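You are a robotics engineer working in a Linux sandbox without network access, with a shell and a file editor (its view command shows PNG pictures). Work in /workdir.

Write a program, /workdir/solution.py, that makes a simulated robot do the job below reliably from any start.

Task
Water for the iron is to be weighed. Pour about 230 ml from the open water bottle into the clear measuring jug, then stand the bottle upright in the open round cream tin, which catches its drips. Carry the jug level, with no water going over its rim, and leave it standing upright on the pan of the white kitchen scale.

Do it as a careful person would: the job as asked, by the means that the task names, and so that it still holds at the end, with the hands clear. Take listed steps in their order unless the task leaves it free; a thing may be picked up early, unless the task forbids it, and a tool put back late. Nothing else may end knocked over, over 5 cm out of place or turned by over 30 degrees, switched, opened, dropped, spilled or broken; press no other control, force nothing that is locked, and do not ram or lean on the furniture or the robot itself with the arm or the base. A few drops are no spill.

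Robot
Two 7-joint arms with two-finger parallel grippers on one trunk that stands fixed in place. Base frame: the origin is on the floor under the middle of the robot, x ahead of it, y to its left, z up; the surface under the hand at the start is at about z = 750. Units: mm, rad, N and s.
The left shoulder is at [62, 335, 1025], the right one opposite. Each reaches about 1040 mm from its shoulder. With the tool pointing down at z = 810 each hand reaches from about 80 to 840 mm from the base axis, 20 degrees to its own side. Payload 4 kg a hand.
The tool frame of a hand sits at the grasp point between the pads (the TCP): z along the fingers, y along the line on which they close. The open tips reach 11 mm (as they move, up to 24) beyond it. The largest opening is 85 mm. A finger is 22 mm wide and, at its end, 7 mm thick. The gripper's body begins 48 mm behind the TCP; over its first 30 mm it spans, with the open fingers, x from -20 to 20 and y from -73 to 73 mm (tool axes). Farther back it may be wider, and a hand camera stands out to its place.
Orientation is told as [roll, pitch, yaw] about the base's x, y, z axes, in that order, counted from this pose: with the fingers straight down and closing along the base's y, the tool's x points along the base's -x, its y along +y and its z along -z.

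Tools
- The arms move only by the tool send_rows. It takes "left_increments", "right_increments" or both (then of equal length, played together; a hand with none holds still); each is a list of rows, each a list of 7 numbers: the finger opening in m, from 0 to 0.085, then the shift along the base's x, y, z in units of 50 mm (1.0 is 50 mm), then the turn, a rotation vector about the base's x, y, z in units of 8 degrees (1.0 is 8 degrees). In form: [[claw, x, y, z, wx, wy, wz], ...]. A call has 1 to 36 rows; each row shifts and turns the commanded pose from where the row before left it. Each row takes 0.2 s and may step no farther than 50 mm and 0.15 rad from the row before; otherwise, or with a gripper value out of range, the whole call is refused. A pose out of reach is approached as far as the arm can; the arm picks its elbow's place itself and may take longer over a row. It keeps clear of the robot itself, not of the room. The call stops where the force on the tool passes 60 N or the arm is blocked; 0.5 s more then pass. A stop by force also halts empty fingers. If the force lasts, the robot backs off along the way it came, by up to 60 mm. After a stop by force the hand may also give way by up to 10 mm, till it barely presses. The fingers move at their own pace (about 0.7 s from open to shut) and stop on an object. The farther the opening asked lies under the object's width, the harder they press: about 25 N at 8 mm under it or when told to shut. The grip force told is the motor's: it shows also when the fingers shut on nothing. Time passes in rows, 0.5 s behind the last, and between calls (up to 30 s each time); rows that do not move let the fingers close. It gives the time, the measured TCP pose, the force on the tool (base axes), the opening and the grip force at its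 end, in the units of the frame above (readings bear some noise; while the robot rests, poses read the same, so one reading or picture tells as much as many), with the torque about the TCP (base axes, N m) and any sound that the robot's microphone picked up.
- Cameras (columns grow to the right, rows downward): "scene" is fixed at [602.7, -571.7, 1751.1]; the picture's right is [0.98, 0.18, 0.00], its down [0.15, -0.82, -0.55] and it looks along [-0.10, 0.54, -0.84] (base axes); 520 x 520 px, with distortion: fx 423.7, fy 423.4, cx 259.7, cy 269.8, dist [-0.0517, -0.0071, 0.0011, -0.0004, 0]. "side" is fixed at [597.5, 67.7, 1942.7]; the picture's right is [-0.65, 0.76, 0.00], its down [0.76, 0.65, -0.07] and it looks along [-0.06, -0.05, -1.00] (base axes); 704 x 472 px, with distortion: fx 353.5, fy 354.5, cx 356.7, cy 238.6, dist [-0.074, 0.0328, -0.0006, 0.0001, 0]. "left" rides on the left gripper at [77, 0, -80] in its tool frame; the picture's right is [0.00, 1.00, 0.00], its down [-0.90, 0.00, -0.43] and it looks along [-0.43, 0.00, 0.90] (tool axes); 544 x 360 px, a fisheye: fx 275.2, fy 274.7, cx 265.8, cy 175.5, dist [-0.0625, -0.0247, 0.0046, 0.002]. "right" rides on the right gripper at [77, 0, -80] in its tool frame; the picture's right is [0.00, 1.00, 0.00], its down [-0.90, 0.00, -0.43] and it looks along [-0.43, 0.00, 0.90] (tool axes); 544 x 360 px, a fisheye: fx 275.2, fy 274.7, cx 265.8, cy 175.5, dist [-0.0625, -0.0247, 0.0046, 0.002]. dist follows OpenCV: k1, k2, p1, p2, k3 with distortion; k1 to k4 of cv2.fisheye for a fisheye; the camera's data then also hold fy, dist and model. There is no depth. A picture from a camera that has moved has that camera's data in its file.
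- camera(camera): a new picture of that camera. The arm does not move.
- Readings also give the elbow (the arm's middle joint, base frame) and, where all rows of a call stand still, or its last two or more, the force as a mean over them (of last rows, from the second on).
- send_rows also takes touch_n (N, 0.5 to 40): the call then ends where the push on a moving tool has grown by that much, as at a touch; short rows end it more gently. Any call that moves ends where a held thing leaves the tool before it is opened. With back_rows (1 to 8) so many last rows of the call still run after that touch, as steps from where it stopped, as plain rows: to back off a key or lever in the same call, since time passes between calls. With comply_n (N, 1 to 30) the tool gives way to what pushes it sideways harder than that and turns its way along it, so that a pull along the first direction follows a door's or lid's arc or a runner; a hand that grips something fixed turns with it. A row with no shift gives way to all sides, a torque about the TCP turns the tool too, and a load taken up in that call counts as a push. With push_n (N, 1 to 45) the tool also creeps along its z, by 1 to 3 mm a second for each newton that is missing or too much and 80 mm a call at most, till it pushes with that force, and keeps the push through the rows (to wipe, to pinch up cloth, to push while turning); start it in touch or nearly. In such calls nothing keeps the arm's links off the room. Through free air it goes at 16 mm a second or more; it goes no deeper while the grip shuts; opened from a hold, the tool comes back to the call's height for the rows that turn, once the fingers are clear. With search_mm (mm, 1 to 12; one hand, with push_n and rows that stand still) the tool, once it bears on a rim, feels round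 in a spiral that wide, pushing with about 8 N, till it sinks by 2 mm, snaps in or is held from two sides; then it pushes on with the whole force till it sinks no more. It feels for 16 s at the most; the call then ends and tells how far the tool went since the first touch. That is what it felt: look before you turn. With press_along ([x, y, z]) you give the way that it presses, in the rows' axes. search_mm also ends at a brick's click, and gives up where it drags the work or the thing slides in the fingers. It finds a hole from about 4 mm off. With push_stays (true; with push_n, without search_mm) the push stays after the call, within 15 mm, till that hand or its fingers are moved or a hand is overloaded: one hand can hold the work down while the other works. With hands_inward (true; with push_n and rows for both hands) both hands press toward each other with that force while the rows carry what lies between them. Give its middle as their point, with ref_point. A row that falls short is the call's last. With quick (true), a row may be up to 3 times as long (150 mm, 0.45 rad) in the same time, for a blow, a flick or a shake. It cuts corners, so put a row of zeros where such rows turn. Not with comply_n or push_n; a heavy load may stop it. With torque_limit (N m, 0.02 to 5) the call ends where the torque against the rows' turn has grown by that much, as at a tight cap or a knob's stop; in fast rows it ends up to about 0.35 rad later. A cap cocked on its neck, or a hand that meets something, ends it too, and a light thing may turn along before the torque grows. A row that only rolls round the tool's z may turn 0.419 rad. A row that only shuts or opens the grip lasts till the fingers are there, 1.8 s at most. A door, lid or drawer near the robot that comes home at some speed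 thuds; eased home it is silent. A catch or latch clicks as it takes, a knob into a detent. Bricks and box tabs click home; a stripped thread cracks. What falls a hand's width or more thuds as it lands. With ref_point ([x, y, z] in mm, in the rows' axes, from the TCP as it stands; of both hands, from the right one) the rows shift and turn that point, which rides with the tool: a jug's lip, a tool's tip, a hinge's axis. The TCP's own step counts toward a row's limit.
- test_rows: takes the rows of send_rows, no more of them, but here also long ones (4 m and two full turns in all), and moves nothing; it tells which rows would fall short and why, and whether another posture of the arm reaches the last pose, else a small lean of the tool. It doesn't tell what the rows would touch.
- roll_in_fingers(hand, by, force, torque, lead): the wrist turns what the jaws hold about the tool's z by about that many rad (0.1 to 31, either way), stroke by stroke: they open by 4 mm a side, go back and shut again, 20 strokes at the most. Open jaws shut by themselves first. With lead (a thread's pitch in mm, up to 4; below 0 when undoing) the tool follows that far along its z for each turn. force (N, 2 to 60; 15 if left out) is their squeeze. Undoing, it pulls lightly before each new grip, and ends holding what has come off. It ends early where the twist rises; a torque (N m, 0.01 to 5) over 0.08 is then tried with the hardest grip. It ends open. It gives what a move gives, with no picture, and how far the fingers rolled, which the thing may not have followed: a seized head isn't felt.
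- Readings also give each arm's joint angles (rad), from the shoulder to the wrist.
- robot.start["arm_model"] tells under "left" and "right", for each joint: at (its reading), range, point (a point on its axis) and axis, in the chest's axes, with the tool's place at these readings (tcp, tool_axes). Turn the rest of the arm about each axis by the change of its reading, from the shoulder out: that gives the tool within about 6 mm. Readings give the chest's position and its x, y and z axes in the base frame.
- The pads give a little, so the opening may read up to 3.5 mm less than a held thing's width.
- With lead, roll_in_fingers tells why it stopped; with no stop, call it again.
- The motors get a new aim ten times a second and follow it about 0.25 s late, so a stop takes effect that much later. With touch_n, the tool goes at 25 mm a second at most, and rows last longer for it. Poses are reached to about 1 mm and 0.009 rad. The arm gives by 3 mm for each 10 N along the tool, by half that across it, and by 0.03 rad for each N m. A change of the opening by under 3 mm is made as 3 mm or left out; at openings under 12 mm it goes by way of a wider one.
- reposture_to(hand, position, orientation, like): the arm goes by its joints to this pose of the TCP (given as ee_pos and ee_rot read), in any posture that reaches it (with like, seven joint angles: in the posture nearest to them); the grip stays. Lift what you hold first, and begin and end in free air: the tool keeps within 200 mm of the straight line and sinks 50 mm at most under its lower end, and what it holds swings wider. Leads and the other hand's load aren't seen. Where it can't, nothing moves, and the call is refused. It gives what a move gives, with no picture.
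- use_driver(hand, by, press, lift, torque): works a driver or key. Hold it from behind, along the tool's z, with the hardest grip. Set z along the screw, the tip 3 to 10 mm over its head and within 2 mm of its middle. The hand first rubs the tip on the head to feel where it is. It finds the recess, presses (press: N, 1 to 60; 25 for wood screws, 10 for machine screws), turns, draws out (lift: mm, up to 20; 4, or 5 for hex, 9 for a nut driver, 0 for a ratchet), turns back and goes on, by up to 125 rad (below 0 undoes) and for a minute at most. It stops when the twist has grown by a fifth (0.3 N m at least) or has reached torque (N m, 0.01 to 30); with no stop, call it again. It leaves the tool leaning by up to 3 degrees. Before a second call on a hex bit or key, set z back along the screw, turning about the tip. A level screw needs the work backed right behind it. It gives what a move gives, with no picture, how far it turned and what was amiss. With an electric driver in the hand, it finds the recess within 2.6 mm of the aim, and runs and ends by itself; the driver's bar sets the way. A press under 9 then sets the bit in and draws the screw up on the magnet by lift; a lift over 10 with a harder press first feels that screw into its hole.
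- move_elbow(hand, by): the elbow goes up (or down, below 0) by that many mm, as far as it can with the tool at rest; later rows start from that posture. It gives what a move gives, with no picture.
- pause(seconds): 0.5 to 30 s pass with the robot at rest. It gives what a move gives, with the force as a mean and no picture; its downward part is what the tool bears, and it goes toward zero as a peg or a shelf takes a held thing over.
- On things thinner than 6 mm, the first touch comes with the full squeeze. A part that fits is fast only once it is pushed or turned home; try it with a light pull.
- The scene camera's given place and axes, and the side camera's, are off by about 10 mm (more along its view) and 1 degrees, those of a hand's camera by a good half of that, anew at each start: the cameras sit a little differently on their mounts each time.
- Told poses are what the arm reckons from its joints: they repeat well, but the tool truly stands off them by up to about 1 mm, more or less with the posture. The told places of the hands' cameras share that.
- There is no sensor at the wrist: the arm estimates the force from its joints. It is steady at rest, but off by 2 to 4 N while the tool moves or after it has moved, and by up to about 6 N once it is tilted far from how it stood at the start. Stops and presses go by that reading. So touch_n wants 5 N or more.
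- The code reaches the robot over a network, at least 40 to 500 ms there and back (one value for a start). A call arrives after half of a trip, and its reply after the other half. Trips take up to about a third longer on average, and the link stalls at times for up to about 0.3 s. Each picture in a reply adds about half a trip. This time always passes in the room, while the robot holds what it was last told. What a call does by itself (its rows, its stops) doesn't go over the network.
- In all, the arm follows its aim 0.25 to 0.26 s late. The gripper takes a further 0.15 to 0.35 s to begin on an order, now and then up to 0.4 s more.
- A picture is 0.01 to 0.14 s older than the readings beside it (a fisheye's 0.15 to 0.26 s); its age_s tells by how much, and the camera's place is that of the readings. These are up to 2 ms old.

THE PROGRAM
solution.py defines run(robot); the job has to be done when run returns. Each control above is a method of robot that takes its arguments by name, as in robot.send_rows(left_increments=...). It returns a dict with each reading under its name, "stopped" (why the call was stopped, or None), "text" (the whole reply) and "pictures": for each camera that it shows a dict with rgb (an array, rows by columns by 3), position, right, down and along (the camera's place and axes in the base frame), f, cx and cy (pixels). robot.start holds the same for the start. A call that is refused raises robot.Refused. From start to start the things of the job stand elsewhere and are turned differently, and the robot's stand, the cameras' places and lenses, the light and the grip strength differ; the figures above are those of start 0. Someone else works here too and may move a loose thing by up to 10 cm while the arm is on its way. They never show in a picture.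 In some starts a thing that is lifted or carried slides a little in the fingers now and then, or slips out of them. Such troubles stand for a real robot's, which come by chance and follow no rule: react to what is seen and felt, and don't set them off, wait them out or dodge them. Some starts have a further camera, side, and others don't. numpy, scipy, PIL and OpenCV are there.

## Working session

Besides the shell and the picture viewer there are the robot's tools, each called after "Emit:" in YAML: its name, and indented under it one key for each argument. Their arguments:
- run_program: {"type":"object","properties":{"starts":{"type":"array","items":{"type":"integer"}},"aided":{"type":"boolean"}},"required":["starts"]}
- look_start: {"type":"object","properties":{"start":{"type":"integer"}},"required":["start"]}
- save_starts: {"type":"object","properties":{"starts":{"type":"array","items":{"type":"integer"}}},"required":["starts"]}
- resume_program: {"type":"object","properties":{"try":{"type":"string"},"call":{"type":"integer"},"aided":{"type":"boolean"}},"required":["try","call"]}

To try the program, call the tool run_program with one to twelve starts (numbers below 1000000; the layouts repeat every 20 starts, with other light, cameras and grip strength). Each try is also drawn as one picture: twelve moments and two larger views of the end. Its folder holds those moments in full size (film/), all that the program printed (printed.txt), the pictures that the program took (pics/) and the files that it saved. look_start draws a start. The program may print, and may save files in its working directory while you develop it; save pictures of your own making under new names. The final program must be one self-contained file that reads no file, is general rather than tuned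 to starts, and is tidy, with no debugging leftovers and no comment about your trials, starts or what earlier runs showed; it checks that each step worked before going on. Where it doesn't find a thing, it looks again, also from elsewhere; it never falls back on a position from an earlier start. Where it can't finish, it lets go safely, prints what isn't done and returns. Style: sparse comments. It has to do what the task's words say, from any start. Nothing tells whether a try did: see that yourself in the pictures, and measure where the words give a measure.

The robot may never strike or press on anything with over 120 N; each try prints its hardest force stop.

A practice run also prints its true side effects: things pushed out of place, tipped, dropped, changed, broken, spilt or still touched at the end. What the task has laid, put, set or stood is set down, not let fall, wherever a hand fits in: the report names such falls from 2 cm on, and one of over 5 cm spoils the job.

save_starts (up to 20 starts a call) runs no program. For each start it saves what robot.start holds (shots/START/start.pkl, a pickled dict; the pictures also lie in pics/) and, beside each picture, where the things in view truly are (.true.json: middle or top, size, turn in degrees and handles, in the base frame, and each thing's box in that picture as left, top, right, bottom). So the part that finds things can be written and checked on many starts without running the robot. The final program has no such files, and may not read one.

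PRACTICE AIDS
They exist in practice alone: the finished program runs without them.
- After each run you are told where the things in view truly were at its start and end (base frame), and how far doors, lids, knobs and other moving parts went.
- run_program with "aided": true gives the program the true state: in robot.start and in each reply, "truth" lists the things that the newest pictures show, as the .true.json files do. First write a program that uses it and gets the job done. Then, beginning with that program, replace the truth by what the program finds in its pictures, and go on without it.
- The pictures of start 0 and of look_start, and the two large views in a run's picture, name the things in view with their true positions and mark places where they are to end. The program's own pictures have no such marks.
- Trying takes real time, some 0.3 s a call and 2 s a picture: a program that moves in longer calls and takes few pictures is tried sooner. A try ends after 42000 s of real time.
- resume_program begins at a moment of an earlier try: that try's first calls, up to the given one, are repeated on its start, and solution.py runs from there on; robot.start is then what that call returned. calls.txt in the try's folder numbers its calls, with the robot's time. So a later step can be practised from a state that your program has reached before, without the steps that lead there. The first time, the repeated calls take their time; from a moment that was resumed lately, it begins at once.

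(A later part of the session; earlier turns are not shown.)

Emit:
run_program:
  starts: [578,535,6,13,11,16]

```text
start 578: the program ran to its end; ended at 235 s after 120 calls; force stops 0; side effects: none; picture: runs/032_start578/film.png
truly, at the start (base frame, mm): water bottle middle [649.0, 169.0, 856.0], turned -84.0 degrees; measuring jug middle [401.0, 170.0, 822.0], turned 120.0 degrees; button tin top [970.0, 177.0, 754.0], turned 145.0 degrees; kitchen scale pan top [378.0, -120.0, 768.0], turned -90.0 degrees; kitchen scale middle [360.0, -120.0, 759.0], turned -90.0 degrees; kitchen scale tare button middle [274.0, -175.0, 769.0], slid to -0.0 (shut 0.0, open 2.0)
truly, at the end (base frame, mm): water bottle middle [963.0, 184.0, 860.0], turned -6.0 degrees; measuring jug middle [371.0, -108.0, 840.0], turned 120.0 degrees; button tin top [970.0, 177.0, 754.0], turned 145.0 degrees; kitchen scale pan top [378.0, -120.0, 768.0], turned -90.0 degrees; kitchen scale tare button middle [274.0, -175.0, 769.0], slid to -0.0 (shut 0.0, open 2.0); kitchen scale middle [360.0, -120.0, 759.0], turned -90.0 degrees; lid middle [670.0, 250.0, 756.0], turned -90.0 degrees
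truly, parts that move: kitchen scale tare button slides from 0 (shut) to 2 (open) mm: -0 at the start, -0 to -0 on the way, -0 at the end; iron filler flap turns from 0 (shut) to 100 (open) degrees: -0 at the start, -0 to -0 on the way, -0 at the end; iron steam knob turns from 0 (shut) to 90 (open) degrees: 0 at the start, 0 to 0 on the way, 0 at the end; iron spray button slides from 0 (shut) to 5 (open) mm: -0 at the start, -0 to -0 on the way, -0 at the end
Done, with about 242 ml in the jug.

start 535: the program ran to its end; ended at 212 s after 112 calls; force stops 0; side effects: none; picture: runs/032_start535/film.png
truly, at the start (base frame, mm): water bottle middle [583.0, 162.0, 856.0], turned 77.0 degrees; measuring jug middle [330.0, 13.0, 822.0], turned 12.0 degrees; button tin top [891.0, 85.0, 754.0], turned -37.0 degrees; kitchen scale pan top [378.0, -220.0, 768.0], turned -90.0 degrees; kitchen scale middle [360.0, -220.0, 759.0], turned -90.0 degrees; kitchen scale tare button middle [274.0, -275.0, 769.0], slid to -0.0 (shut 0.0, open 2.0); top dotted square middle [616.0, -193.0, 755.0], its own corners [[478.0, -106.0, 754.0], [510.0, -307.0, 755.0], [750.0, -282.0, 755.0], [729.0, -75.0, 753.0]], 100% lying open; dotted square middle [615.0, -187.0, 753.0], its own corners [[494.0, -85.0, 752.0], [513.0, -313.0, 754.0], [750.0, -288.0, 753.0], [703.0, -64.0, 752.0]], 100% lying open; dotted square middle [617.0, -195.0, 754.0], its own corners [[480.0, -107.0, 753.0], [510.0, -311.0, 754.0], [751.0, -287.0, 754.0], [728.0, -76.0, 752.0]], 100% lying open; dotted square middle [615.0, -188.0, 752.0], its own corners [[494.0, -84.0, 751.0], [517.0, -319.0, 752.0], [753.0, -288.0, 752.0], [698.0, -61.0, 751.0]], 100% lying open; dotted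 square middle [615.0, -184.0, 751.0], its own corners [[493.0, -80.0, 750.0], [516.0, -315.0, 751.0], [752.0, -283.0, 751.0], [701.0, -58.0, 750.0]], 100% lying open; dotted square middle [617.0, -197.0, 753.0], its own corners [[479.0, -105.0, 751.0], [510.0, -317.0, 753.0], [752.0, -291.0, 753.0], [728.0, -75.0, 751.0]], 100% lying open; dotted square middle [616.0, -198.0, 752.0], its own corners [[479.0, -107.0, 751.0], [508.0, -321.0, 752.0], [748.0, -290.0, 751.0], [727.0, -76.0, 751.0]], 100% lying open; dotted square middle [616.0, -197.0, 750.0], its own corners [[481.0, -104.0, 750.0], [506.0, -319.0, 750.0], [751.0, -292.0, 750.0], [726.0, -74.0, 750.0]], 100% lying open
truly, at the end (base frame, mm): water bottle middle [863.0, 94.0, 860.0], turned 148.0 degrees; measuring jug middle [385.0, -214.0, 840.0], turned 20.0 degrees; button tin top [891.0, 85.0, 754.0], turned -37.0 degrees; kitchen scale pan top [378.0, -220.0, 768.0], turned -90.0 degrees; kitchen scale tare button middle [274.0, -275.0, 769.0], slid to -0.0 (shut 0.0, open 2.0); kitchen scale middle [360.0, -220.0, 759.0], turned -90.0 degrees; dotted square middle [615.0, -187.0, 753.0], its own corners [[494.0, -85.0, 752.0], [513.0, -313.0, 754.0], [750.0, -288.0, 753.0], [703.0, -64.0, 752.0]], 100% lying open; top dotted square middle [616.0, -193.0, 755.0], its own corners [[478.0, -106.0, 754.0], [510.0, -307.0, 755.0], [750.0, -282.0, 755.0], [729.0, -75.0, 753.0]], 100% lying open; dotted square middle [615.0, -188.0, 752.0], its own corners [[494.0, -84.0, 751.0], [517.0, -319.0, 752.0], [753.0, -288.0, 752.0], [698.0, -61.0, 751.0]], 100% lying open; dotted square middle [615.0, -184.0, 751.0], its own corners [[493.0, -80.0, 750.0], [516.0, -315.0, 751.0], [752.0, -283.0, 751.0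], [701.0, -58.0, 750.0]], 100% lying open; dotted square middle [616.0, -198.0, 752.0], its own corners [[479.0, -107.0, 751.0], [508.0, -321.0, 752.0], [748.0, -290.0, 751.0], [727.0, -76.0, 751.0]], 100% lying open; dotted square middle [617.0, -195.0, 754.0], its own corners [[480.0, -107.0, 753.0], [510.0, -311.0, 754.0], [751.0, -287.0, 754.0], [728.0, -76.0, 752.0]], 100% lying open; dotted square middle [617.0, -197.0, 753.0], its own corners [[479.0, -105.0, 751.0], [510.0, -317.0, 753.0], [752.0, -291.0, 753.0], [728.0, -75.0, 751.0]], 100% lying open; dotted square middle [616.0, -197.0, 750.0], its own corners [[481.0, -104.0, 750.0], [506.0, -319.0, 750.0], [751.0, -292.0, 750.0], [726.0, -74.0, 750.0]], 100% lying open
truly, parts that move: kitchen scale tare button slides from 0 (shut) to 2 (open) mm: -0 at the start, -0 to -0 on the way, -0 at the end; iron steam knob turns from 0 (shut) to 90 (open) degrees: 0 at the start, 0 to 0 on the way, 0 at the end; iron filler flap turns from 0 (shut) to 100 (open) degrees: -0 at the start, -0 to -0 on the way, -0 at the end; iron spray button slides from 0 (shut) to 5 (open) mm: -0 at the start, -0 to -0 on the way, -0 at the end
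Done, with about 235 ml in the jug.

start 6: the program ran to its end; ended at 223 s after 110 calls; force stops 0; side effects: none; picture: runs/032_start6/film.png
truly, at the start (base frame, mm): water bottle middle [597.0, 62.0, 856.0], turned -8.0 degrees; measuring jug middle [339.0, 167.0, 822.0], turned 19.0 degrees; button tin top [969.0, 133.0, 754.0], turned -52.0 degrees; kitchen scale pan top [378.0, -170.0, 768.0], turned -90.0 degrees; kitchen scale middle [360.0, -170.0, 759.0], turned -90.0 degrees; kitchen scale tare button middle [274.0, -225.0, 769.0], slid to -0.0 (shut 0.0, open 2.0)
truly, at the end (base frame, mm): water bottle middle [952.0, 135.0, 860.0], turned 64.0 degrees; measuring jug middle [392.0, -166.0, 840.0], turned 18.0 degrees; button tin top [969.0, 133.0, 754.0], turned -52.0 degrees; kitchen scale pan top [378.0, -170.0, 768.0], turned -90.0 degrees; kitchen scale tare button middle [274.0, -225.0, 769.0], slid to -0.0 (shut 0.0, open 2.0); kitchen scale middle [360.0, -170.0, 759.0], turned -90.0 degrees
truly, parts that move: kitchen scale tare button slides from 0 (shut) to 2 (open) mm: -0 at the start, -0 to -0 on the way, -0 at the end; iron filler flap turns from 0 (shut) to 100 (open) degrees: -0 at the start, -0 to -0 on the way, -0 at the end; iron steam knob turns from 0 (shut) to 90 (open) degrees: 0 at the start, 0 to 0 on the way, 0 at the end
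Done, with about 221 ml in the jug.

start 13: the program ran to its end; ended at 201 s after 111 calls; force stops 0; side effects: none; picture: runs/032_start13/film.png
truly, at the start (base frame, mm): water bottle middle [586.0, 62.0, 856.0], turned -13.0 degrees; measuring jug middle [450.0, 98.0, 822.0], turned -75.0 degrees; button tin top [940.0, 118.0, 754.0], turned -85.0 degrees; kitchen scale pan top [378.0, -170.0, 768.0], turned -90.0 degrees; kitchen scale middle [360.0, -170.0, 759.0], turned -90.0 degrees; kitchen scale tare button middle [274.0, -225.0, 769.0], slid to -0.0 (shut 0.0, open 2.0)
truly, at the end (base frame, mm): water bottle middle [931.0, 123.0, 860.0], turned 91.0 degrees; measuring jug middle [380.0, -184.0, 840.0], turned -76.0 degrees; button tin top [940.0, 118.0, 754.0], turned -85.0 degrees; kitchen scale pan top [378.0, -170.0, 768.0], turned -90.0 degrees; kitchen scale tare button middle [274.0, -225.0, 769.0], slid to -0.0 (shut 0.0, open 2.0); kitchen scale middle [360.0, -170.0, 759.0], turned -90.0 degrees
truly, parts that move: kitchen scale tare button slides from 0 (shut) to 2 (open) mm: -0 at the start, -0 to -0 on the way, -0 at the end; iron filler flap turns from 0 (shut) to 100 (open) degrees: -0 at the start, -0 to -0 on the way, -0 at the end
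Done, with about 231 ml in the jug.

start 11: the program ran to its end; ended at 259 s after 131 calls; force stops 0; side effects: none; picture: runs/032_start11/film.png
truly, at the start (base frame, mm): water bottle middle [547.0, 38.0, 856.0], turned 66.0 degrees; measuring jug middle [384.0, 135.0, 822.0], turned -127.0 degrees; button tin top [974.0, 132.0, 754.0], turned 111.0 degrees; kitchen scale pan top [378.0, -170.0, 768.0], turned -90.0 degrees; kitchen scale middle [360.0, -170.0, 759.0], turned -90.0 degrees; kitchen scale tare button middle [274.0, -225.0, 769.0], slid to -0.0 (shut 0.0, open 2.0); top dotted square middle [616.0, -143.0, 755.0], its own corners [[478.0, -56.0, 754.0], [510.0, -257.0, 755.0], [750.0, -232.0, 755.0], [729.0, -25.0, 753.0]], 100% lying open; dotted square middle [615.0, -137.0, 753.0], its own corners [[494.0, -35.0, 752.0], [513.0, -263.0, 754.0], [750.0, -238.0, 753.0], [703.0, -14.0, 752.0]], 100% lying open; dotted square middle [617.0, -145.0, 754.0], its own corners [[480.0, -57.0, 753.0], [510.0, -261.0, 754.0], [751.0, -237.0, 754.0], [728.0, -26.0, 752.0]], 100% lying open; dotted square middle [615.0, -138.0, 752.0], its own corners [[494.0, -34.0, 751.0], [517.0, -269.0, 752.0], [753.0, -238.0, 752.0], [698.0, -11.0, 751.0]], 100% lying open; dotted square middle [617.0, -147.0, 753.0], its own corners [[479.0, -55.0, 751.0], [510.0, -267.0, 753.0], [752.0, -241.0, 753.0], [728.0, -25.0, 751.0]], 100% lying open; dotted square middle [616.0, -148.0, 752.0], its own corners [[479.0, -57.0, 751.0], [508.0, -271.0, 752.0], [748.0, -240.0, 751.0], [727.0, -26.0, 751.0]], 100% lying open; dotted square middle [615.0, -134.0, 751.0], its own corners [[493.0, -30.0, 750.0], [516.0, -265.0, 751.0], [752.0, -233.0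, 751.0], [701.0, -8.0, 750.0]], 100% lying open; dotted square middle [616.0, -147.0, 750.0], its own corners [[481.0, -54.0, 750.0], [506.0, -269.0, 750.0], [751.0, -242.0, 750.0], [726.0, -24.0, 750.0]], 100% lying open
truly, at the end (base frame, mm): water bottle middle [965.0, 133.0, 860.0], turned 153.0 degrees; measuring jug middle [371.0, -182.0, 840.0], turned -125.0 degrees; button tin top [974.0, 132.0, 754.0], turned 111.0 degrees; kitchen scale pan top [378.0, -170.0, 768.0], turned -90.0 degrees; kitchen scale tare button middle [274.0, -225.0, 769.0], slid to -0.0 (shut 0.0, open 2.0); kitchen scale middle [360.0, -170.0, 759.0], turned -90.0 degrees
truly, parts that move: kitchen scale tare button slides from 0 (shut) to 2 (open) mm: -0 at the start, -0 to -0 on the way, -0 at the end
trouble: the jug is not under the bottle
Done, with about 227 ml in the jug.

start 16: the program ran to its end; ended at 257 s after 153 calls; force stops 0; side effects: none; picture: runs/032_start16/film.png
truly, at the start (base frame, mm): water bottle middle [538.0, 184.0, 856.0], turned -62.0 degrees; measuring jug middle [367.0, 156.0, 822.0], turned 179.0 degrees; button tin top [981.0, 209.0, 754.0], turned 174.0 degrees; kitchen scale pan top [428.0, -120.0, 768.0], turned -90.0 degrees; kitchen scale middle [410.0, -120.0, 759.0], turned -90.0 degrees; kitchen scale tare button middle [324.0, -175.0, 769.0], slid to -0.0 (shut 0.0, open 2.0); top dotted square middle [666.0, -93.0, 755.0], its own corners [[528.0, -6.0, 754.0], [560.0, -207.0, 755.0], [800.0, -182.0, 755.0], [779.0, 25.0, 753.0]], 100% lying open; dotted square middle [665.0, -87.0, 753.0], its own corners [[544.0, 15.0, 752.0], [563.0, -213.0, 754.0], [800.0, -188.0, 753.0], [753.0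, 36.0, 752.0]], 100% lying open; dotted square middle [667.0, -95.0, 754.0], its own corners [[530.0, -7.0, 753.0], [560.0, -211.0, 754.0], [801.0, -187.0, 754.0], [778.0, 24.0, 752.0]], 100% lying open; dotted square middle [665.0, -88.0, 752.0], its own corners [[544.0, 16.0, 751.0], [567.0, -219.0, 752.0], [803.0, -188.0, 752.0], [748.0, 39.0, 751.0]], 100% lying open; dotted square middle [667.0, -97.0, 753.0], its own corners [[529.0, -5.0, 751.0], [560.0, -217.0, 753.0], [802.0, -191.0, 753.0], [778.0, 25.0, 751.0]], 100% lying open; dotted square middle [666.0, -98.0, 752.0], its own corners [[529.0, -7.0, 751.0], [558.0, -221.0, 752.0], [798.0, -190.0, 751.0], [777.0, 24.0, 751.0]], 100% lying open; dotted square middle [665.0, -84.0, 751.0], its own corners [[543.0, 20.0, 750.0], [566.0, -215.0, 751.0], [802.0, -183.0, 751.0], [751.0, 42.0, 750.0]], 100% lying open
truly, at the end (base frame, mm): water bottle middle [965.0, 212.0, 860.0], turned 9.0 degrees; measuring jug middle [416.0, -120.0, 840.0], turned -179.0 degrees; button tin top [981.0, 209.0, 754.0], turned 174.0 degrees; kitchen scale pan top [428.0, -120.0, 768.0], turned -90.0 degrees; kitchen scale tare button middle [324.0, -175.0, 769.0], slid to -0.0 (shut 0.0, open 2.0); kitchen scale middle [410.0, -120.0, 759.0], turned -90.0 degrees
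truly, parts that move: kitchen scale tare button slides from 0 (shut) to 2 (open) mm: -0 at the start, -0 to -0 on the way, -0 at the end; iron filler flap turns from 0 (shut) to 100 (open) degrees: -0 at the start, -0 to -0 on the way, -0 at the end; iron steam knob turns from 0 (shut) to 90 (open) degrees: 0 at the start, 0 to 0 on the way, 0 at the end; iron spray button slides from 0 (shut) to 5 (open) mm: -0 at the start, -0 to -0 on the way, -0 at the end; iron steam button slides from 0 (shut) to 5 (open) mm: -0 at the start, -0 to -0 on the way, -0 at the end
trouble: the bottle is sliding out of the hand
trouble: the bottle is sliding out of the hand
Done, with about 234 ml in the jug.
```

```bash
cd /workdir/dev; ls; python3 rep.py 032 2>&1 | tail -80
```

```text
final_v1 built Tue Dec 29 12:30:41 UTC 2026: low carry + touch guard
023 unaided final_v1: 120,141,162,183,204 all no side effects
024 unaided final_v1: 225,246,267,288,333,356 ok; 309 FAILED (no room to watch the jug)
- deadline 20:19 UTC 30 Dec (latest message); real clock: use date
final_v2 built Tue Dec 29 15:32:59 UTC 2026
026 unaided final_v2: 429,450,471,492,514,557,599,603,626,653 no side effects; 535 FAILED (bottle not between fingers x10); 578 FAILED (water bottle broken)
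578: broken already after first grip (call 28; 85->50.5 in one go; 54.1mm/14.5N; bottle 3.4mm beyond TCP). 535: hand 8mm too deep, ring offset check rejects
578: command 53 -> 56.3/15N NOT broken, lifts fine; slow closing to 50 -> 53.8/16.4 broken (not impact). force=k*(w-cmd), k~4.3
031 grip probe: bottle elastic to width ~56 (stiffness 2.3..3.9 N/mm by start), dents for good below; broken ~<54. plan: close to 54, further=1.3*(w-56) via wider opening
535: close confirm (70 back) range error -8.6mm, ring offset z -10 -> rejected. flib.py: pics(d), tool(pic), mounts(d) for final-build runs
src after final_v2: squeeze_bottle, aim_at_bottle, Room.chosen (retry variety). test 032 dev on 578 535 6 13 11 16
aside.py
build.sh
calib.py
cam.py
devhook.py
e1.py
e2.py
e3.py
e30.py
e31.py
e32.py
e4.py
ed.py
exp_base.py
faults.py
feas.py
feas2.py
fin.py
final_v1.py
final_v2.py
fix0.pkl
flib.py
ih.py
inhand.py
kin.py
lay.py
mock.py
probe.py
probe_grip.py
probe_job.py
rep.py
seq.py
showlog.py
sol_014.py
src
survey.py
t1.py
t10.py
t11.py
t12.py
t13.py
t14.py
t15.py
t16.py
t17.py
t18.py
t19.py
t2.py
t20.py
t21.py
t22.py
t23.py
t24.py
t25.py
t26.py
t27.py
t28.py
t29.py
t3.py
t30.py
t31.py
t32.py
t33.py
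t4.py
t5.py
t6.py
t7.py
t8.py
t9.py
tg.py
tlib.py
true_ml.json
032_start6 7b:2/.78 8b:2/.97 11j:0/.85 12 SLIDE [-9.9 0.2 -7.5] 80.0°-1(.00,1.19) 83.2°96(.00,1.23) 86.2°159(.00,1.18) 89.0°211(.00,1.18) 89.0°216(.00,1.20) 89.0°221(.00,1.19) 89.0°224(.00,1.16) 27t:2/1.30 29 SLIDE [-19.6 0.9 -4.3] 30t:2/1.21 32t2:2/1.14 32b2:8/.70 33s:2/1.41 34j:1/.79 35j:1/.67 36s:2/1.37 37j:1/.86 37s:1/1.32 | grip 5-14 elbow 900
032_start11 7b:5/.78 8b:4/.80 11j:1/.87 14 TROUBLE the jug is not under the bottle 16j2:29/.81 17j:1/.95 80.4°47(.00,1.30) 83.3°100(.00,1.35) 86.5°155(.00,1.38) 89.1°209(.00,1.34) 89.1°222(.00,1.35) 89.1°227(.00,1.34) 89.1°228(.00,1.34) 33t:3/1.26 36t:0/1.15 38t2:2/.98 38b2:3/.60 39s:3/1.35 40j:3/1.05 41j:1/.76 42s:2/1.20 43j:0/.91 43s:1/1.09 | grip 3-14 elbow 892
032_start13 7b:2/.89 8b:1/1.04 11j:2/.88 80.0°-1(.00,1.29) 83.2°91(.00,1.35) 85.8°148(.00,1.36) 88.8°217(.00,1.34) 88.8°221(.00,1.33) 88.8°231(.00,1.24) 88.8°232(.00,1.25) 27t:3/1.11 30t:3/.98 32t2:1/1.18 32b2:1/.80 33s:2/1.38 34j:3/1.03 35j:0/.82 36s:1/1.28 37j:1/1.05 37s:0/1.37 | grip 10-15 elbow 890
032_start16 7b:2/.76 8b:4/.91 10 TROUBLE the bottle is sliding out of the hand 12b2:7/.60 13b:2/.82 14b:4/.83 16 TROUBLE the bottle is sliding out of the hand 18b2:10/.49 19b:2/.71 20b:2/.79 23j:3/.60 80.3°46(.00,1.12) 83.2°109(.00,1.19) 86.0°162(.00,1.14) 88.8°220(.00,1.16) 88.8°235(.00,1.17) 88.8°234(.00,1.14) 88.8°232(.00,1.18) 39t:3/1.20 40 SLIDE [-4.4 1. -3. ] 41 SLIDE [-6.2 0. -3.1] 42t:1/1.20 44t2:4/.89 44b2:10/.72 45s:2/1.50 46j:4/.91 47j:1/.73 48s:0/1.33 49j:2/.95 49s:0/1.42 | grip 7-16 elbow 886
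032_start535 7b:2/.87 8b:3/.83 11j:3/.63 79.9°-1(.00,1.00) 83.1°115(.00,.99) 86.2°169(.00,.98) 88.4°-1(.00,.94) 88.4°-1(.00,.94) 88.4°237(.00,.97) 88.4°235(.00,.93) 27t:3/1.23 28 SLIDE [-13.1 -0.3 -6.2] 29 SLIDE [-6.5 0.8 -5.1] 30t:1/1.16 32t2:2/.94 32b2:19/.58 33s:4/1.44 34j:3/.58 35j:1/.49 36s:3/1.01 37j:5/.65 37s:1/1.35 | grip 5-18 elbow 997
032_start578 7b:1/.80 8b:3/1.00 11j:2/.79 80.2°35(.00,.95) 83.2°99(.00,.94) 86.1°155(.00,.94) 88.9°206(.00,.91) 88.9°214(.00,.93) 88.9°218(.00,.91) 88.9°225(.00,.91) 89.5°234(.00,1.03) 89.5°240(.00,1.02) 89.5°242(.00,1.03) 89.5°243(.00,1.02) 32t:4/1.14 35t:5/.99 37t2:4/1.03 37b2:2/.74 38s:2/1.38 39j:2/.79 40j:2/.68 41s:2/1.23 42j:1/.78 42s:1/1.42 | grip 5-18 elbow 889
```

View /workdir/v/d.png

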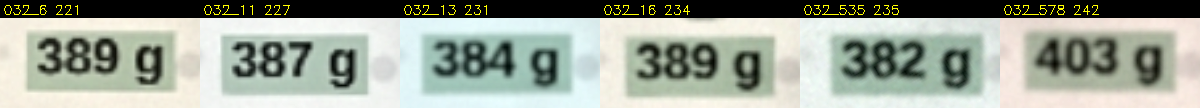

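```bash
cd /workdir/dev; cat src/60_job.py
```

```text
# The job

SURVEY = (('right', (420, -160), -10, 12, 380), ('left', (820, 130), 0, 38, 450), ('left', (520, 110), 50, 12, 400),
          ('left', (580, 40), 95, -30, 440), ('right', (540, -120), -90, 15, 390), ('right', (390, 80), -170, 8, 390),
          ('right', (420, 90), -250, 35, 430))
SECOND_SURVEY = (('right', (330, -60), -220, 20, 460), ('right', (560, -60), -160, 20, 460),
                 ('left', (700, 150), 100, -20, 480), ('left', (400, 160), 70, -10, 460))
TILTS = np.array([0, 15, 30, 45, 55, 65, 72, 79, 86, 93, 100.0])
LIP_HEIGHTS = np.array([245, 245, 240, 228, 212, 196, 186, 176, 168, 165, 165.0])
LIP_BACK = np.array([170, 140, 100, 55, 28, 20, 20, 20, 20, 20, 20.0])
ML_PER_DEGREE, TRICKLE = 21.0, 12.0
PINCH_DEPTH = 32.0
OVER_TABLE, OVER_SCALE = 40.0, 64.0  # so low that a jug that slides down lands before it leaves the pinch


class Job:
    def __init__(self, robot):
        self.rig = Rig(robot)
        self.room = Room(self.rig)
        self.places, self.held = self.room.places, self.room.held
        self.shots = []
        self.tipped, self.poured_tilt, self.failed_yaws = None, 0.0, []
        self.onsets = []  # for each level reading, the tilt at which the flow would have begun
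        JUG.water = 0.0

    def survey(self):
        rig = self.rig
        for hand, xy, yaw, tilt, distance in SECOND_SURVEY if self.shots else SURVEY:
            pose = viewpoint(at(xy, TABLE + 50), rad(yaw), rad(tilt), distance)
            if hand in dict(self.shots) or not rig.reposture(hand, pose):
                rig.travel(hand, pose)
            self.shots.append((hand, rig.look(hand)))
        rig.travel('right', REST['right'])
        rig.mounts = calibrate(self.shots) or {}
        if not rig.mounts and len(self.shots) == len(SURVEY):
            raise Trouble('the cameras do not agree')
        for thing in (JUG, BOTTLE, TIN, SCALE):
            place = thing.find([view for _, view in self.shots])
            if place is None:
                raise Trouble(f'the {thing.name} is not to be seen')
            self.places[thing] = place

    def release(self, hand, distance):
        self.rig.grip(hand, OPEN)
        self.held[hand], self.room.load[hand] = None, np.empty((0, 4))
        self.rig.back_off(hand, distance)

    # The bottle in the left hand

    def bottle_grasp(self, yaw, back=0.0):
        R = sideways(yaw, DIP)
        return at(self.places[BOTTLE], TABLE + GRASP_HEIGHT + max(back - 70, 0) / 2) - back * R[:, 2], R

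    def take_bottle(self):
        rig, room = self.rig, self.room
        gaps = {yaw: room.gap('left', [self.bottle_grasp(yaw, back) for back in range(0, 151, 15)], [BOTTLE])
                for yaw in rad(np.arange(-130, 1, 7))}
        yaws = [yaw for yaw in gaps if gaps[yaw] > 6]
        yaws.sort(key=lambda yaw: 20 * abs(yaw - rad(-88)) - min(gaps[yaw], 35))
        yaw = room.choose('left', yaws, lambda yaw: (self.bottle_grasp(yaw, 150), [self.bottle_grasp(yaw)]))
        if yaw is None:
            raise Trouble('there is no room to take the bottle', JUG if self.move_jug_aside() else BOTTLE)
        room.go('left', self.bottle_grasp(yaw, 150))
        self.aim_at_bottle(yaw)
        rig.through('left', [self.bottle_grasp(yaw, 70)], 25, ease=True)
        self.aim_at_bottle(yaw)
        rig.through('left', [self.bottle_grasp(yaw, 55), self.bottle_grasp(yaw)], 14)
        self.squeeze_bottle()
        ring = ring_in_hand(rig.look('left'), rig.pose('left'))
        offset = RING_OFFSET if ring is None else ring - HELD_RING
        if norm(offset - RING_OFFSET) > 22 or not rig.holds('left') or rig.width('left') > 66:
            raise Trouble('the bottle is not between the fingers', BOTTLE)
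        self.held['left'], self.ring_offset = BOTTLE, offset
        self.note_ring(HELD_RING)
        rig.shift('left', 25 * UP, 8, True)
        self.check_bottle(10)

    def aim_at_bottle(self, yaw):
        """Look again; so low a view tells the bottle's direction better than its distance."""
        before = self.places[BOTTLE]
        self.room.confirm(BOTTLE, [self.rig.look('left')], 16)
        self.places[BOTTLE] -= 0.6 * ((self.places[BOTTLE] - before) @ heading(yaw)) * heading(yaw)

    def squeeze_bottle(self):
        """Grip as firmly as the bottle allows; a small change of the opening goes by way of a wider one."""
        self.rig.grip('left', BOTTLE_GRIP)
        further = min(1.3 * (self.rig.width('left') - LEAST_WIDTH), 4)
        if further > 0.7:
            self.rig.grip('left', BOTTLE_GRIP + 4)
            self.rig.grip('left', BOTTLE_GRIP - further)

    def note_ring(self, ring):
        self.ring = ring
        self.dip = np.clip(np.arctan2(-ring[2], ring[0]), DIP - rad(2), DIP + rad(12))
        self.axis = sideways(0, self.dip).T @ UP
        self.foot = (ring @ self.axis - RING_HEIGHT) * self.axis
        self.room.load['left'] = np.array([[*(self.foot + h * self.axis), r] for h, r in
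                                           ((20, 32), (55, 32), (90, 32), (125, 32), (155, 26), (180, 18), (200, 16))])

    def check_bottle(self, most=16.0):
        """Follow the bottle if it slides in the fingers, by `most` at the most."""
        ring = ring_in_hand(self.rig.look('left'), self.rig.pose('left'))
        if not self.rig.holds('left'):
            raise Trouble('the bottle has slipped out of the hand')
        if ring is not None and norm(ring - self.ring_offset - self.ring) > 3.5:
            self.note_ring(ring - self.ring_offset)
        if norm(self.foot) > GRASP_HEIGHT + most:
            raise Trouble('the bottle is sliding out of the hand', BOTTLE)

    def bottle_at(self, xy, height, yaw):
        """The tool pose that has the bottle upright with its foot `height` over the table."""
        R = sideways(yaw, self.dip)
        return at(xy, TABLE + height) - R @ self.foot, R

    def way_down(self, xy, yaw, height):
        """The pose over a spot, and the poses that stand the bottle there and leave it."""
        standing = self.bottle_at(xy, 0, yaw)
        return self.bottle_at(xy, height, yaw), [standing, backed(standing, 130)]

    # Pouring

    def pouring(self, yaw):
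        """The tool pose as a function of the bottle's tilt, and how much higher than usual it is."""
        forward, upright, jug = heading(yaw), sideways(yaw, self.dip), self.places[JUG].copy()
        mouthward = np.cross(forward, UP)

        def pose(tilt, lift):
            Q = rot(forward * rad(tilt))
            lip = Q @ (upright @ (self.foot + BOTTLE_HEIGHT * self.axis) + 12 * mouthward)
            height, back = np.interp(tilt, TILTS, LIP_HEIGHTS) + lift, np.interp(tilt, TILTS, LIP_BACK)
            return at(jug, TABLE + height) - back * mouthward - lip, Q @ upright

        def clear(tilt, lift):
            return self.room.gap('left', [pose(tilt + d, lift) for d in (-4, 0, 4)], other_hand=False) > 8

        lifts = [next((lift for lift in range(0, 120, 3) if clear(tilt, lift)), 120) for tilt in TILTS]
        return lambda tilt: pose(tilt, np.interp(tilt, TILTS, lifts)), np.mean(lifts[6:]) + 0.2 * max(lifts)

    def gauge_poses(self, tipped, yaw):
        """Poses that give the right hand a low view of the jug, clear of the left hand's path."""
        room, path = self.room, self.room.balls('left', map(tipped, TILTS))
        poses = [(at(self.places[JUG], TABLE + 130) - 140 * heading(a), downward(a, rad(32)))
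                 for a in yaw + rad(200 + np.array([0, -15, 15, 22, -30, -45]))]
        return [pose for pose in poses if room.gap('right', [pose], other_hand=False) > 20
                and gap_between(room.balls('right', [pose]), path) > 20]

    def plan_pour(self):
        """A way to pour that the left arm can take, and from where the right hand can watch it."""
        options = [(*self.pouring(yaw), yaw) for yaw in rad(np.arange(-135, -59, 5))]
        options = [option for option in options if self.rig.arms['left'].stretch(option[0](80)) > 300]
        options.sort(key=lambda o: o[1] + 35 * abs(o[2] - rad(-100)) + 200 * self.failed_yaws.count(o[2]))
        for most in (98, 93):
            for tipped, _, yaw in options:
                poses = self.gauge_poses(tipped, yaw)
                if poses and self.room.can_go('left', tipped(0), [tipped(tilt) for tilt in np.linspace(10, most, 10)]):
                    return tipped, yaw, most, poses
        raise Trouble('the jug is out of reach for pouring')

    def take_positions(self):
        """Bring the upright bottle beside the jug and the right hand to its lookout; returns the utmost tilt."""
        self.tipped, yaw, most, poses = self.plan_pour()
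        self.failed_yaws.append(yaw)
        self.room.go('left', self.tipped(0))
        pose = self.room.choose('right', poses, lambda pose: (pose,))
        if pose is None:
            raise Trouble('there is no room to watch the jug')
        self.room.go('right', pose)
        self.failed_yaws.pop()
        return most

    def tilt(self):
        return np.degrees(np.arccos(min((self.rig.pose('left')[1] @ self.axis)[2], 1)))

    def tip(self, tilt, step):
        tilts = np.linspace(self.tilt(), tilt, int(abs(tilt - self.tilt()) / step) + 2)[1:]
        self.rig.follow('left', between(self.rig.pose('left'), self.tipped(tilts[0]), 8, 0.08)
                        + [self.tipped(t) for t in tilts[1:]])

    def measure(self, gauge):
        """Read the level once the flow has died down; near the mark, several times for the ripples."""
        for seconds in (5, 4, 1.2, 0.9):
            self.rig.wait(seconds)
            water = gauge.read(self.rig.look('right'))
            if water is not None:
                self.onsets.append(self.poured_tilt - water / ML_PER_DEGREE)
            if self.onsets:
                JUG.water = ML_PER_DEGREE * (self.poured_tilt - np.median(self.onsets[-3:]))
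            if JUG.water < TARGET_ML - 40:
                break

    def pour(self):
        rig, room = self.rig, self.room
        if not self.held['left']:
            self.take_bottle()
        room.watch('right', JUG)
        room.confirm(JUG, [rig.look('right')])
        most = self.take_positions()
        self.check_bottle()
        self.tip(50, 2.5)
        self.check_bottle()
        gauge = Gauge(rig.look('right'), self.places[JUG], self.poured_tilt == 0)
        self.tip(68, 1.5)
        gauge.check(rig.look('right'), True)
        if self.poured_tilt > 0:
            self.measure(gauge)
        self.poured_tilt = max(self.poured_tilt, 77)
        while JUG.water < TARGET_ML - 10:
            if self.poured_tilt >= (most - 0.5 if self.onsets else 88.5):
                raise Trouble(f'only about {JUG.water:.0f} ml are seen in the jug')
            self.check_bottle()
            step = np.clip((TARGET_ML - TRICKLE - JUG.water) / ML_PER_DEGREE, 0.15, 3)
            self.tip(min(self.poured_tilt + step, most), 0.4)
            self.poured_tilt = max(self.tilt(), self.poured_tilt + 0.1)
            self.measure(gauge)
        self.tip(0, 3)

    # The bottle into the tin

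    def stand_bottle(self):
        rig, room = self.rig, self.room
        if not self.held['left'] and not self.bottle_in_tin():
            room.floor[BOTTLE] = 0.0
            self.take_bottle()
        if self.held['left']:
            room.watch('right', TIN)
            room.confirm(TIN, [rig.look('right')])
            self.check_bottle()
            xy, yaw = self.tin_spot()
            room.go('left', self.bottle_at(xy, TIN_HEIGHT + 35, yaw))
            self.check_bottle(np.inf)
            room.confirm(TIN, [rig.look('right')])
            rig.through('left', [self.bottle_at(xy, TIN_HEIGHT + 15, yaw)], 10)
            if rig.lower('left', self.bottle_at(xy, TIN_FLOOR, yaw)[0][2]) > 25:
                rig.through('left', [self.bottle_at(xy, TIN_HEIGHT + 35, yaw)], 10)
                raise Trouble('the bottle does not go into the tin', TIN)
            self.places[BOTTLE], room.floor[BOTTLE] = xy, TIN_FLOOR
            self.release('left', 130)
        views = [rig.look('left'), rig.look('right')]
        room.confirm(TIN, views, 100)
        room.confirm(BOTTLE, views, 40)
        if not self.bottle_in_tin():
            raise Trouble('the bottle is not in the tin')
        room.rest('left')

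    def bottle_in_tin(self):
        return norm((self.places[BOTTLE] - self.places[TIN])[:2]) < TIN_RADIUS - 20

    def tin_spot(self):
        """A reachable place in the tin, a little toward the hand, and the hand's yaw there."""
        tin = at(self.places[TIN], 0)
        yaws = bearing(tin - self.rig.arms['left'].points[1]) + rad(np.array([0, -20, 20, -40]))
        spots = [(tin - nearer * heading(yaw), yaw) for nearer in (12, 35, 50) for yaw in yaws]
        spot = self.room.choose('left', spots, lambda spot: self.way_down(*spot, TIN_HEIGHT + 35))
        if spot is None:
            raise Trouble('there is no way to the tin')
        return spot

    # The jug onto the scale

    def jug_foot(self):
        return at(self.places[JUG], TABLE + self.room.floor[JUG])

    def pan(self):
        return at(self.places[SCALE] + PAN_OFFSET * heading(self.places[SCALE][2]), TABLE + SCALE_HEIGHT)

    def jug_grasp(self, angle, turn, back=0.0):
        """Fingers astride the jug's wall, at this angle from its handle."""
        angle += self.places[JUG][2]
        taper = np.arctan2(JUG_RIM - JUG_BASE, JUG_HEIGHT)
        R = rot(np.cross(UP, heading(angle)) * taper) @ downward(angle + turn)
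        height = JUG_HEIGHT - PINCH_DEPTH
        return self.jug_foot() + height * UP + (jug_radius(height) - 1) * heading(angle) - back * R[:, 2], R

    def take_jug(self):
        rig, room = self.rig, self.room
        carry = self.pan() - self.jug_foot()

        def effort(grasp):
            return norm(rotvec(self.jug_grasp(*grasp)[1] @ rig.pose('right')[1].T)) + 2 * abs(abs(grasp[0]) - np.pi / 2)

        def way(grasp):
            p, R = self.jug_grasp(*grasp)
            shifts = (0, OVER_TABLE * UP, at(carry, OVER_SCALE), carry, carry + 150 * UP)
            return self.jug_grasp(*grasp, 150), [(p + shift, R) for shift in shifts]

        grasps = [(angle, turn) for angle in rad([90, -90, 70, -70, 108, -108]) for turn in rad([90, -90])]
        grasps = [grasp for grasp in grasps if room.gap('right', [self.jug_grasp(*grasp)], [JUG]) > 10]
        grasp = room.choose('right', sorted(grasps, key=effort), way)
        if grasp is None:
            raise Trouble('the jug is out of reach')
        room.go('right', self.jug_grasp(*grasp, 150))
        room.confirm(JUG, [rig.look('right')])
        rig.through('right', [self.jug_grasp(*grasp, 70)], 25, ease=True)
        room.confirm(JUG, [rig.look('right')])
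        rig.through('right', [self.jug_grasp(*grasp)], 14)
        rig.grip('right', 0)
        if not 2 < rig.width('right') < 10:
            raise Trouble('the jug is not between the fingers', JUG)
        self.held['right'], self.jug_offset = JUG, rig.pose('right')[0] - self.jug_foot()

    def off_scale(self, xy):
        """How far a point lies outside the scale's outline; below zero, inside it."""
        offset = at(xy - self.places[SCALE], 0) @ rot(UP * self.places[SCALE][2])
        return (np.abs(offset[:2]) - SCALE_HALF_SIZE).max()

    def carry_jug(self, xy, height, step, **guard):
        rig = self.rig
        goal = at(xy, TABLE + height) + self.jug_offset, rig.pose('right')[1]
        stopped = rig.play('right', between(rig.pose('right'), goal, step, 0.1, ease=not guard), **guard)
        if not rig.holds('right'):
            raise Trouble('the jug has slipped out of the hand')
        if stopped or not rig.is_at('right', goal, 8):
            raise Trouble('the jug is held up on its way', JUG)

    def way_over_table(self):
        """The jug's way toward the pan, up to just before the scale."""
        return [xy for xy in np.linspace(self.jug_foot(), self.pan(), 60) if self.off_scale(xy) > JUG_RIM + 8]

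    def carry_jug_low(self, way):
        if len(way) > 3:
            self.carry_jug(way[0], OVER_TABLE, 8)
            self.carry_jug(way[-1], OVER_TABLE, 15, touch_n=7)

    def move_jug_aside(self):
        """If the jug crowds the bottle, stand it a little nearer to the scale."""
        way = [xy for xy in self.way_over_table() if norm(xy - self.jug_foot()) < 80]
        if len(way) <= 3 or norm((self.places[JUG] - self.places[BOTTLE])[:2]) > 200:
            return False
        self.take_jug()
        self.carry_jug_low(way)
        self.put_jug_down()
        return True

    def note_jug(self):
        """Take the jug to be standing under the right hand."""
        self.places[JUG] = at(self.rig.pose('right')[0] - self.jug_offset, self.places[JUG][2])
        self.room.floor[JUG] = SCALE_HEIGHT if self.off_scale(self.places[JUG]) < 0 else 0.0

    def put_jug_down(self):
        """Stand the jug where it hangs or, if that is on the scale's edge, where it was taken."""
        if not self.held['right']:
            return
        if -25 < self.off_scale(self.rig.pose('right')[0] - self.jug_offset) < JUG_BASE + 5:
            self.carry_jug(self.places[JUG], OVER_SCALE, 20)
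        self.note_jug()
        self.rig.lower('right', self.jug_foot()[2] + self.jug_offset[2])
        self.release('right', 170)

    def jug_on_pan(self):
        return self.room.floor[JUG] > 0 and norm((self.jug_foot() - self.pan())[:2]) < 18

    def weigh(self):
        rig, room = self.rig, self.room
        if not self.held['right'] and not self.jug_on_pan():
            room.watch('right', SCALE)
            room.confirm(SCALE, [rig.look('right')])
            self.take_jug()
            self.carry_jug_low(self.way_over_table())
            self.carry_jug(rig.pose('right')[0] - self.jug_offset, OVER_SCALE, 8)
        if self.held['right']:
            for within in (120, 12):
                pan = self.pan()
                self.carry_jug(pan, OVER_SCALE, 20)
                room.confirm(SCALE, [rig.look('right')], within)
                if norm(self.pan() - pan) < 7:
                    break
            self.put_jug_down()
        view = rig.look('right')
        room.confirm(JUG, [view])
        room.confirm(SCALE, [view])
        if not self.jug_on_pan():
            raise Trouble('the jug is not on the pan')
        rig.shift('right', 60 * UP)

    # When something goes wrong

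    def persist(self, step):
        trouble = None
        for _ in range(10):
            try:
                if trouble is not None:
                    self.recover(getattr(trouble, 'lost', None))
                return step()
            except (Trouble, self.rig.robot.Refused) as new:
                trouble = new
        raise trouble

    def recover(self, lost):
        """Right the bottle, clear the empty hands, and find what is lost."""
        rig, room = self.rig, self.room
        if self.held['left'] and self.rig.holds('left') and self.tipped and self.tilt() > 16:
            self.tip(0, 3)
        for hand, thing in self.held.items():
            if thing and not self.rig.holds(hand):
                lost = thing
                p, R = rig.pose(hand)
                if thing is JUG:
                    self.note_jug()
                else:
                    self.places[BOTTLE] = at(p + R @ self.foot, 0)
                self.release(hand, 120)
            elif not thing and rig.pose(hand)[0][2] < TABLE + 200:
                self.release(hand, 100)
            if not self.held[hand] and rig.pose(hand)[0][2] < TABLE + 200:
                rig.shift(hand, (TABLE + 210 - rig.pose(hand)[0][2]) * UP)
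        if lost is BOTTLE:
            self.put_bottle_back()
        if lost is JUG:
            self.put_jug_down()
        if lost:
            room.search(lost)

    def let_go(self):
        """Stand down whatever is still held, and take the hands away."""
        for action in (lambda: self.recover(None), self.put_bottle_back, self.put_jug_down,
                       lambda: self.room.rest('left'), lambda: self.room.rest('right')):
            try:
                action()
            except (Trouble, self.rig.robot.Refused) as trouble:
                print(f'While letting go: {trouble}.')

    def put_bottle_back(self):
        rig, room = self.rig, self.room
        if not self.held['left']:
            return
        p, R = rig.pose('left')
        foot, yaw = p + R @ self.foot, bearing(R[:, 2])
        if norm((foot - self.places[BOTTLE])[:2]) < 30:
            xy = at(foot, 0)
            rig.through('left', [self.bottle_at(xy, foot[2] - TABLE, yaw)], 10, 0.05)
        else:
            spots = [(self.places[BOTTLE] + shift, yaw + turn) for shift in ([0, 0, 0], [0, -90, 0], [90, -90, 0])
                     for turn in rad([0, -40, 40, -80])]
            spots = [(xy, yaw) for xy, yaw in spots if room.gap('left', [self.bottle_at(xy, 40, yaw)]) > 8]
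            spot = room.choose('left', spots, lambda spot: self.way_down(*spot, 40))
            if spot is None:
                raise Trouble('there is no place for the bottle, so it stays in the hand')
            xy, yaw = spot
            room.go('left', self.bottle_at(xy, 40, yaw))
        rig.lower('left', self.bottle_at(xy, 0, yaw)[0][2])
        self.places[BOTTLE] = xy
        self.release('left', 130)


def run(robot):
    job = Job(robot)
    steps = [('finding the things', job.survey), ('pouring the water', job.pour),
             ('standing the bottle in the tin', job.stand_bottle), ('putting the jug on the scale', job.weigh)]
    for i, (_, step) in enumerate(steps):
        try:
            job.persist(step)
        except (Trouble, robot.Refused) as trouble:
            job.let_go()
            print(f'Stopped: {trouble}. Not done: ' + '; '.join(words for words, _ in steps[i:]) + '.')
            return
    print(f'Done, with about {JUG.water:.0f} ml in the jug.')
```

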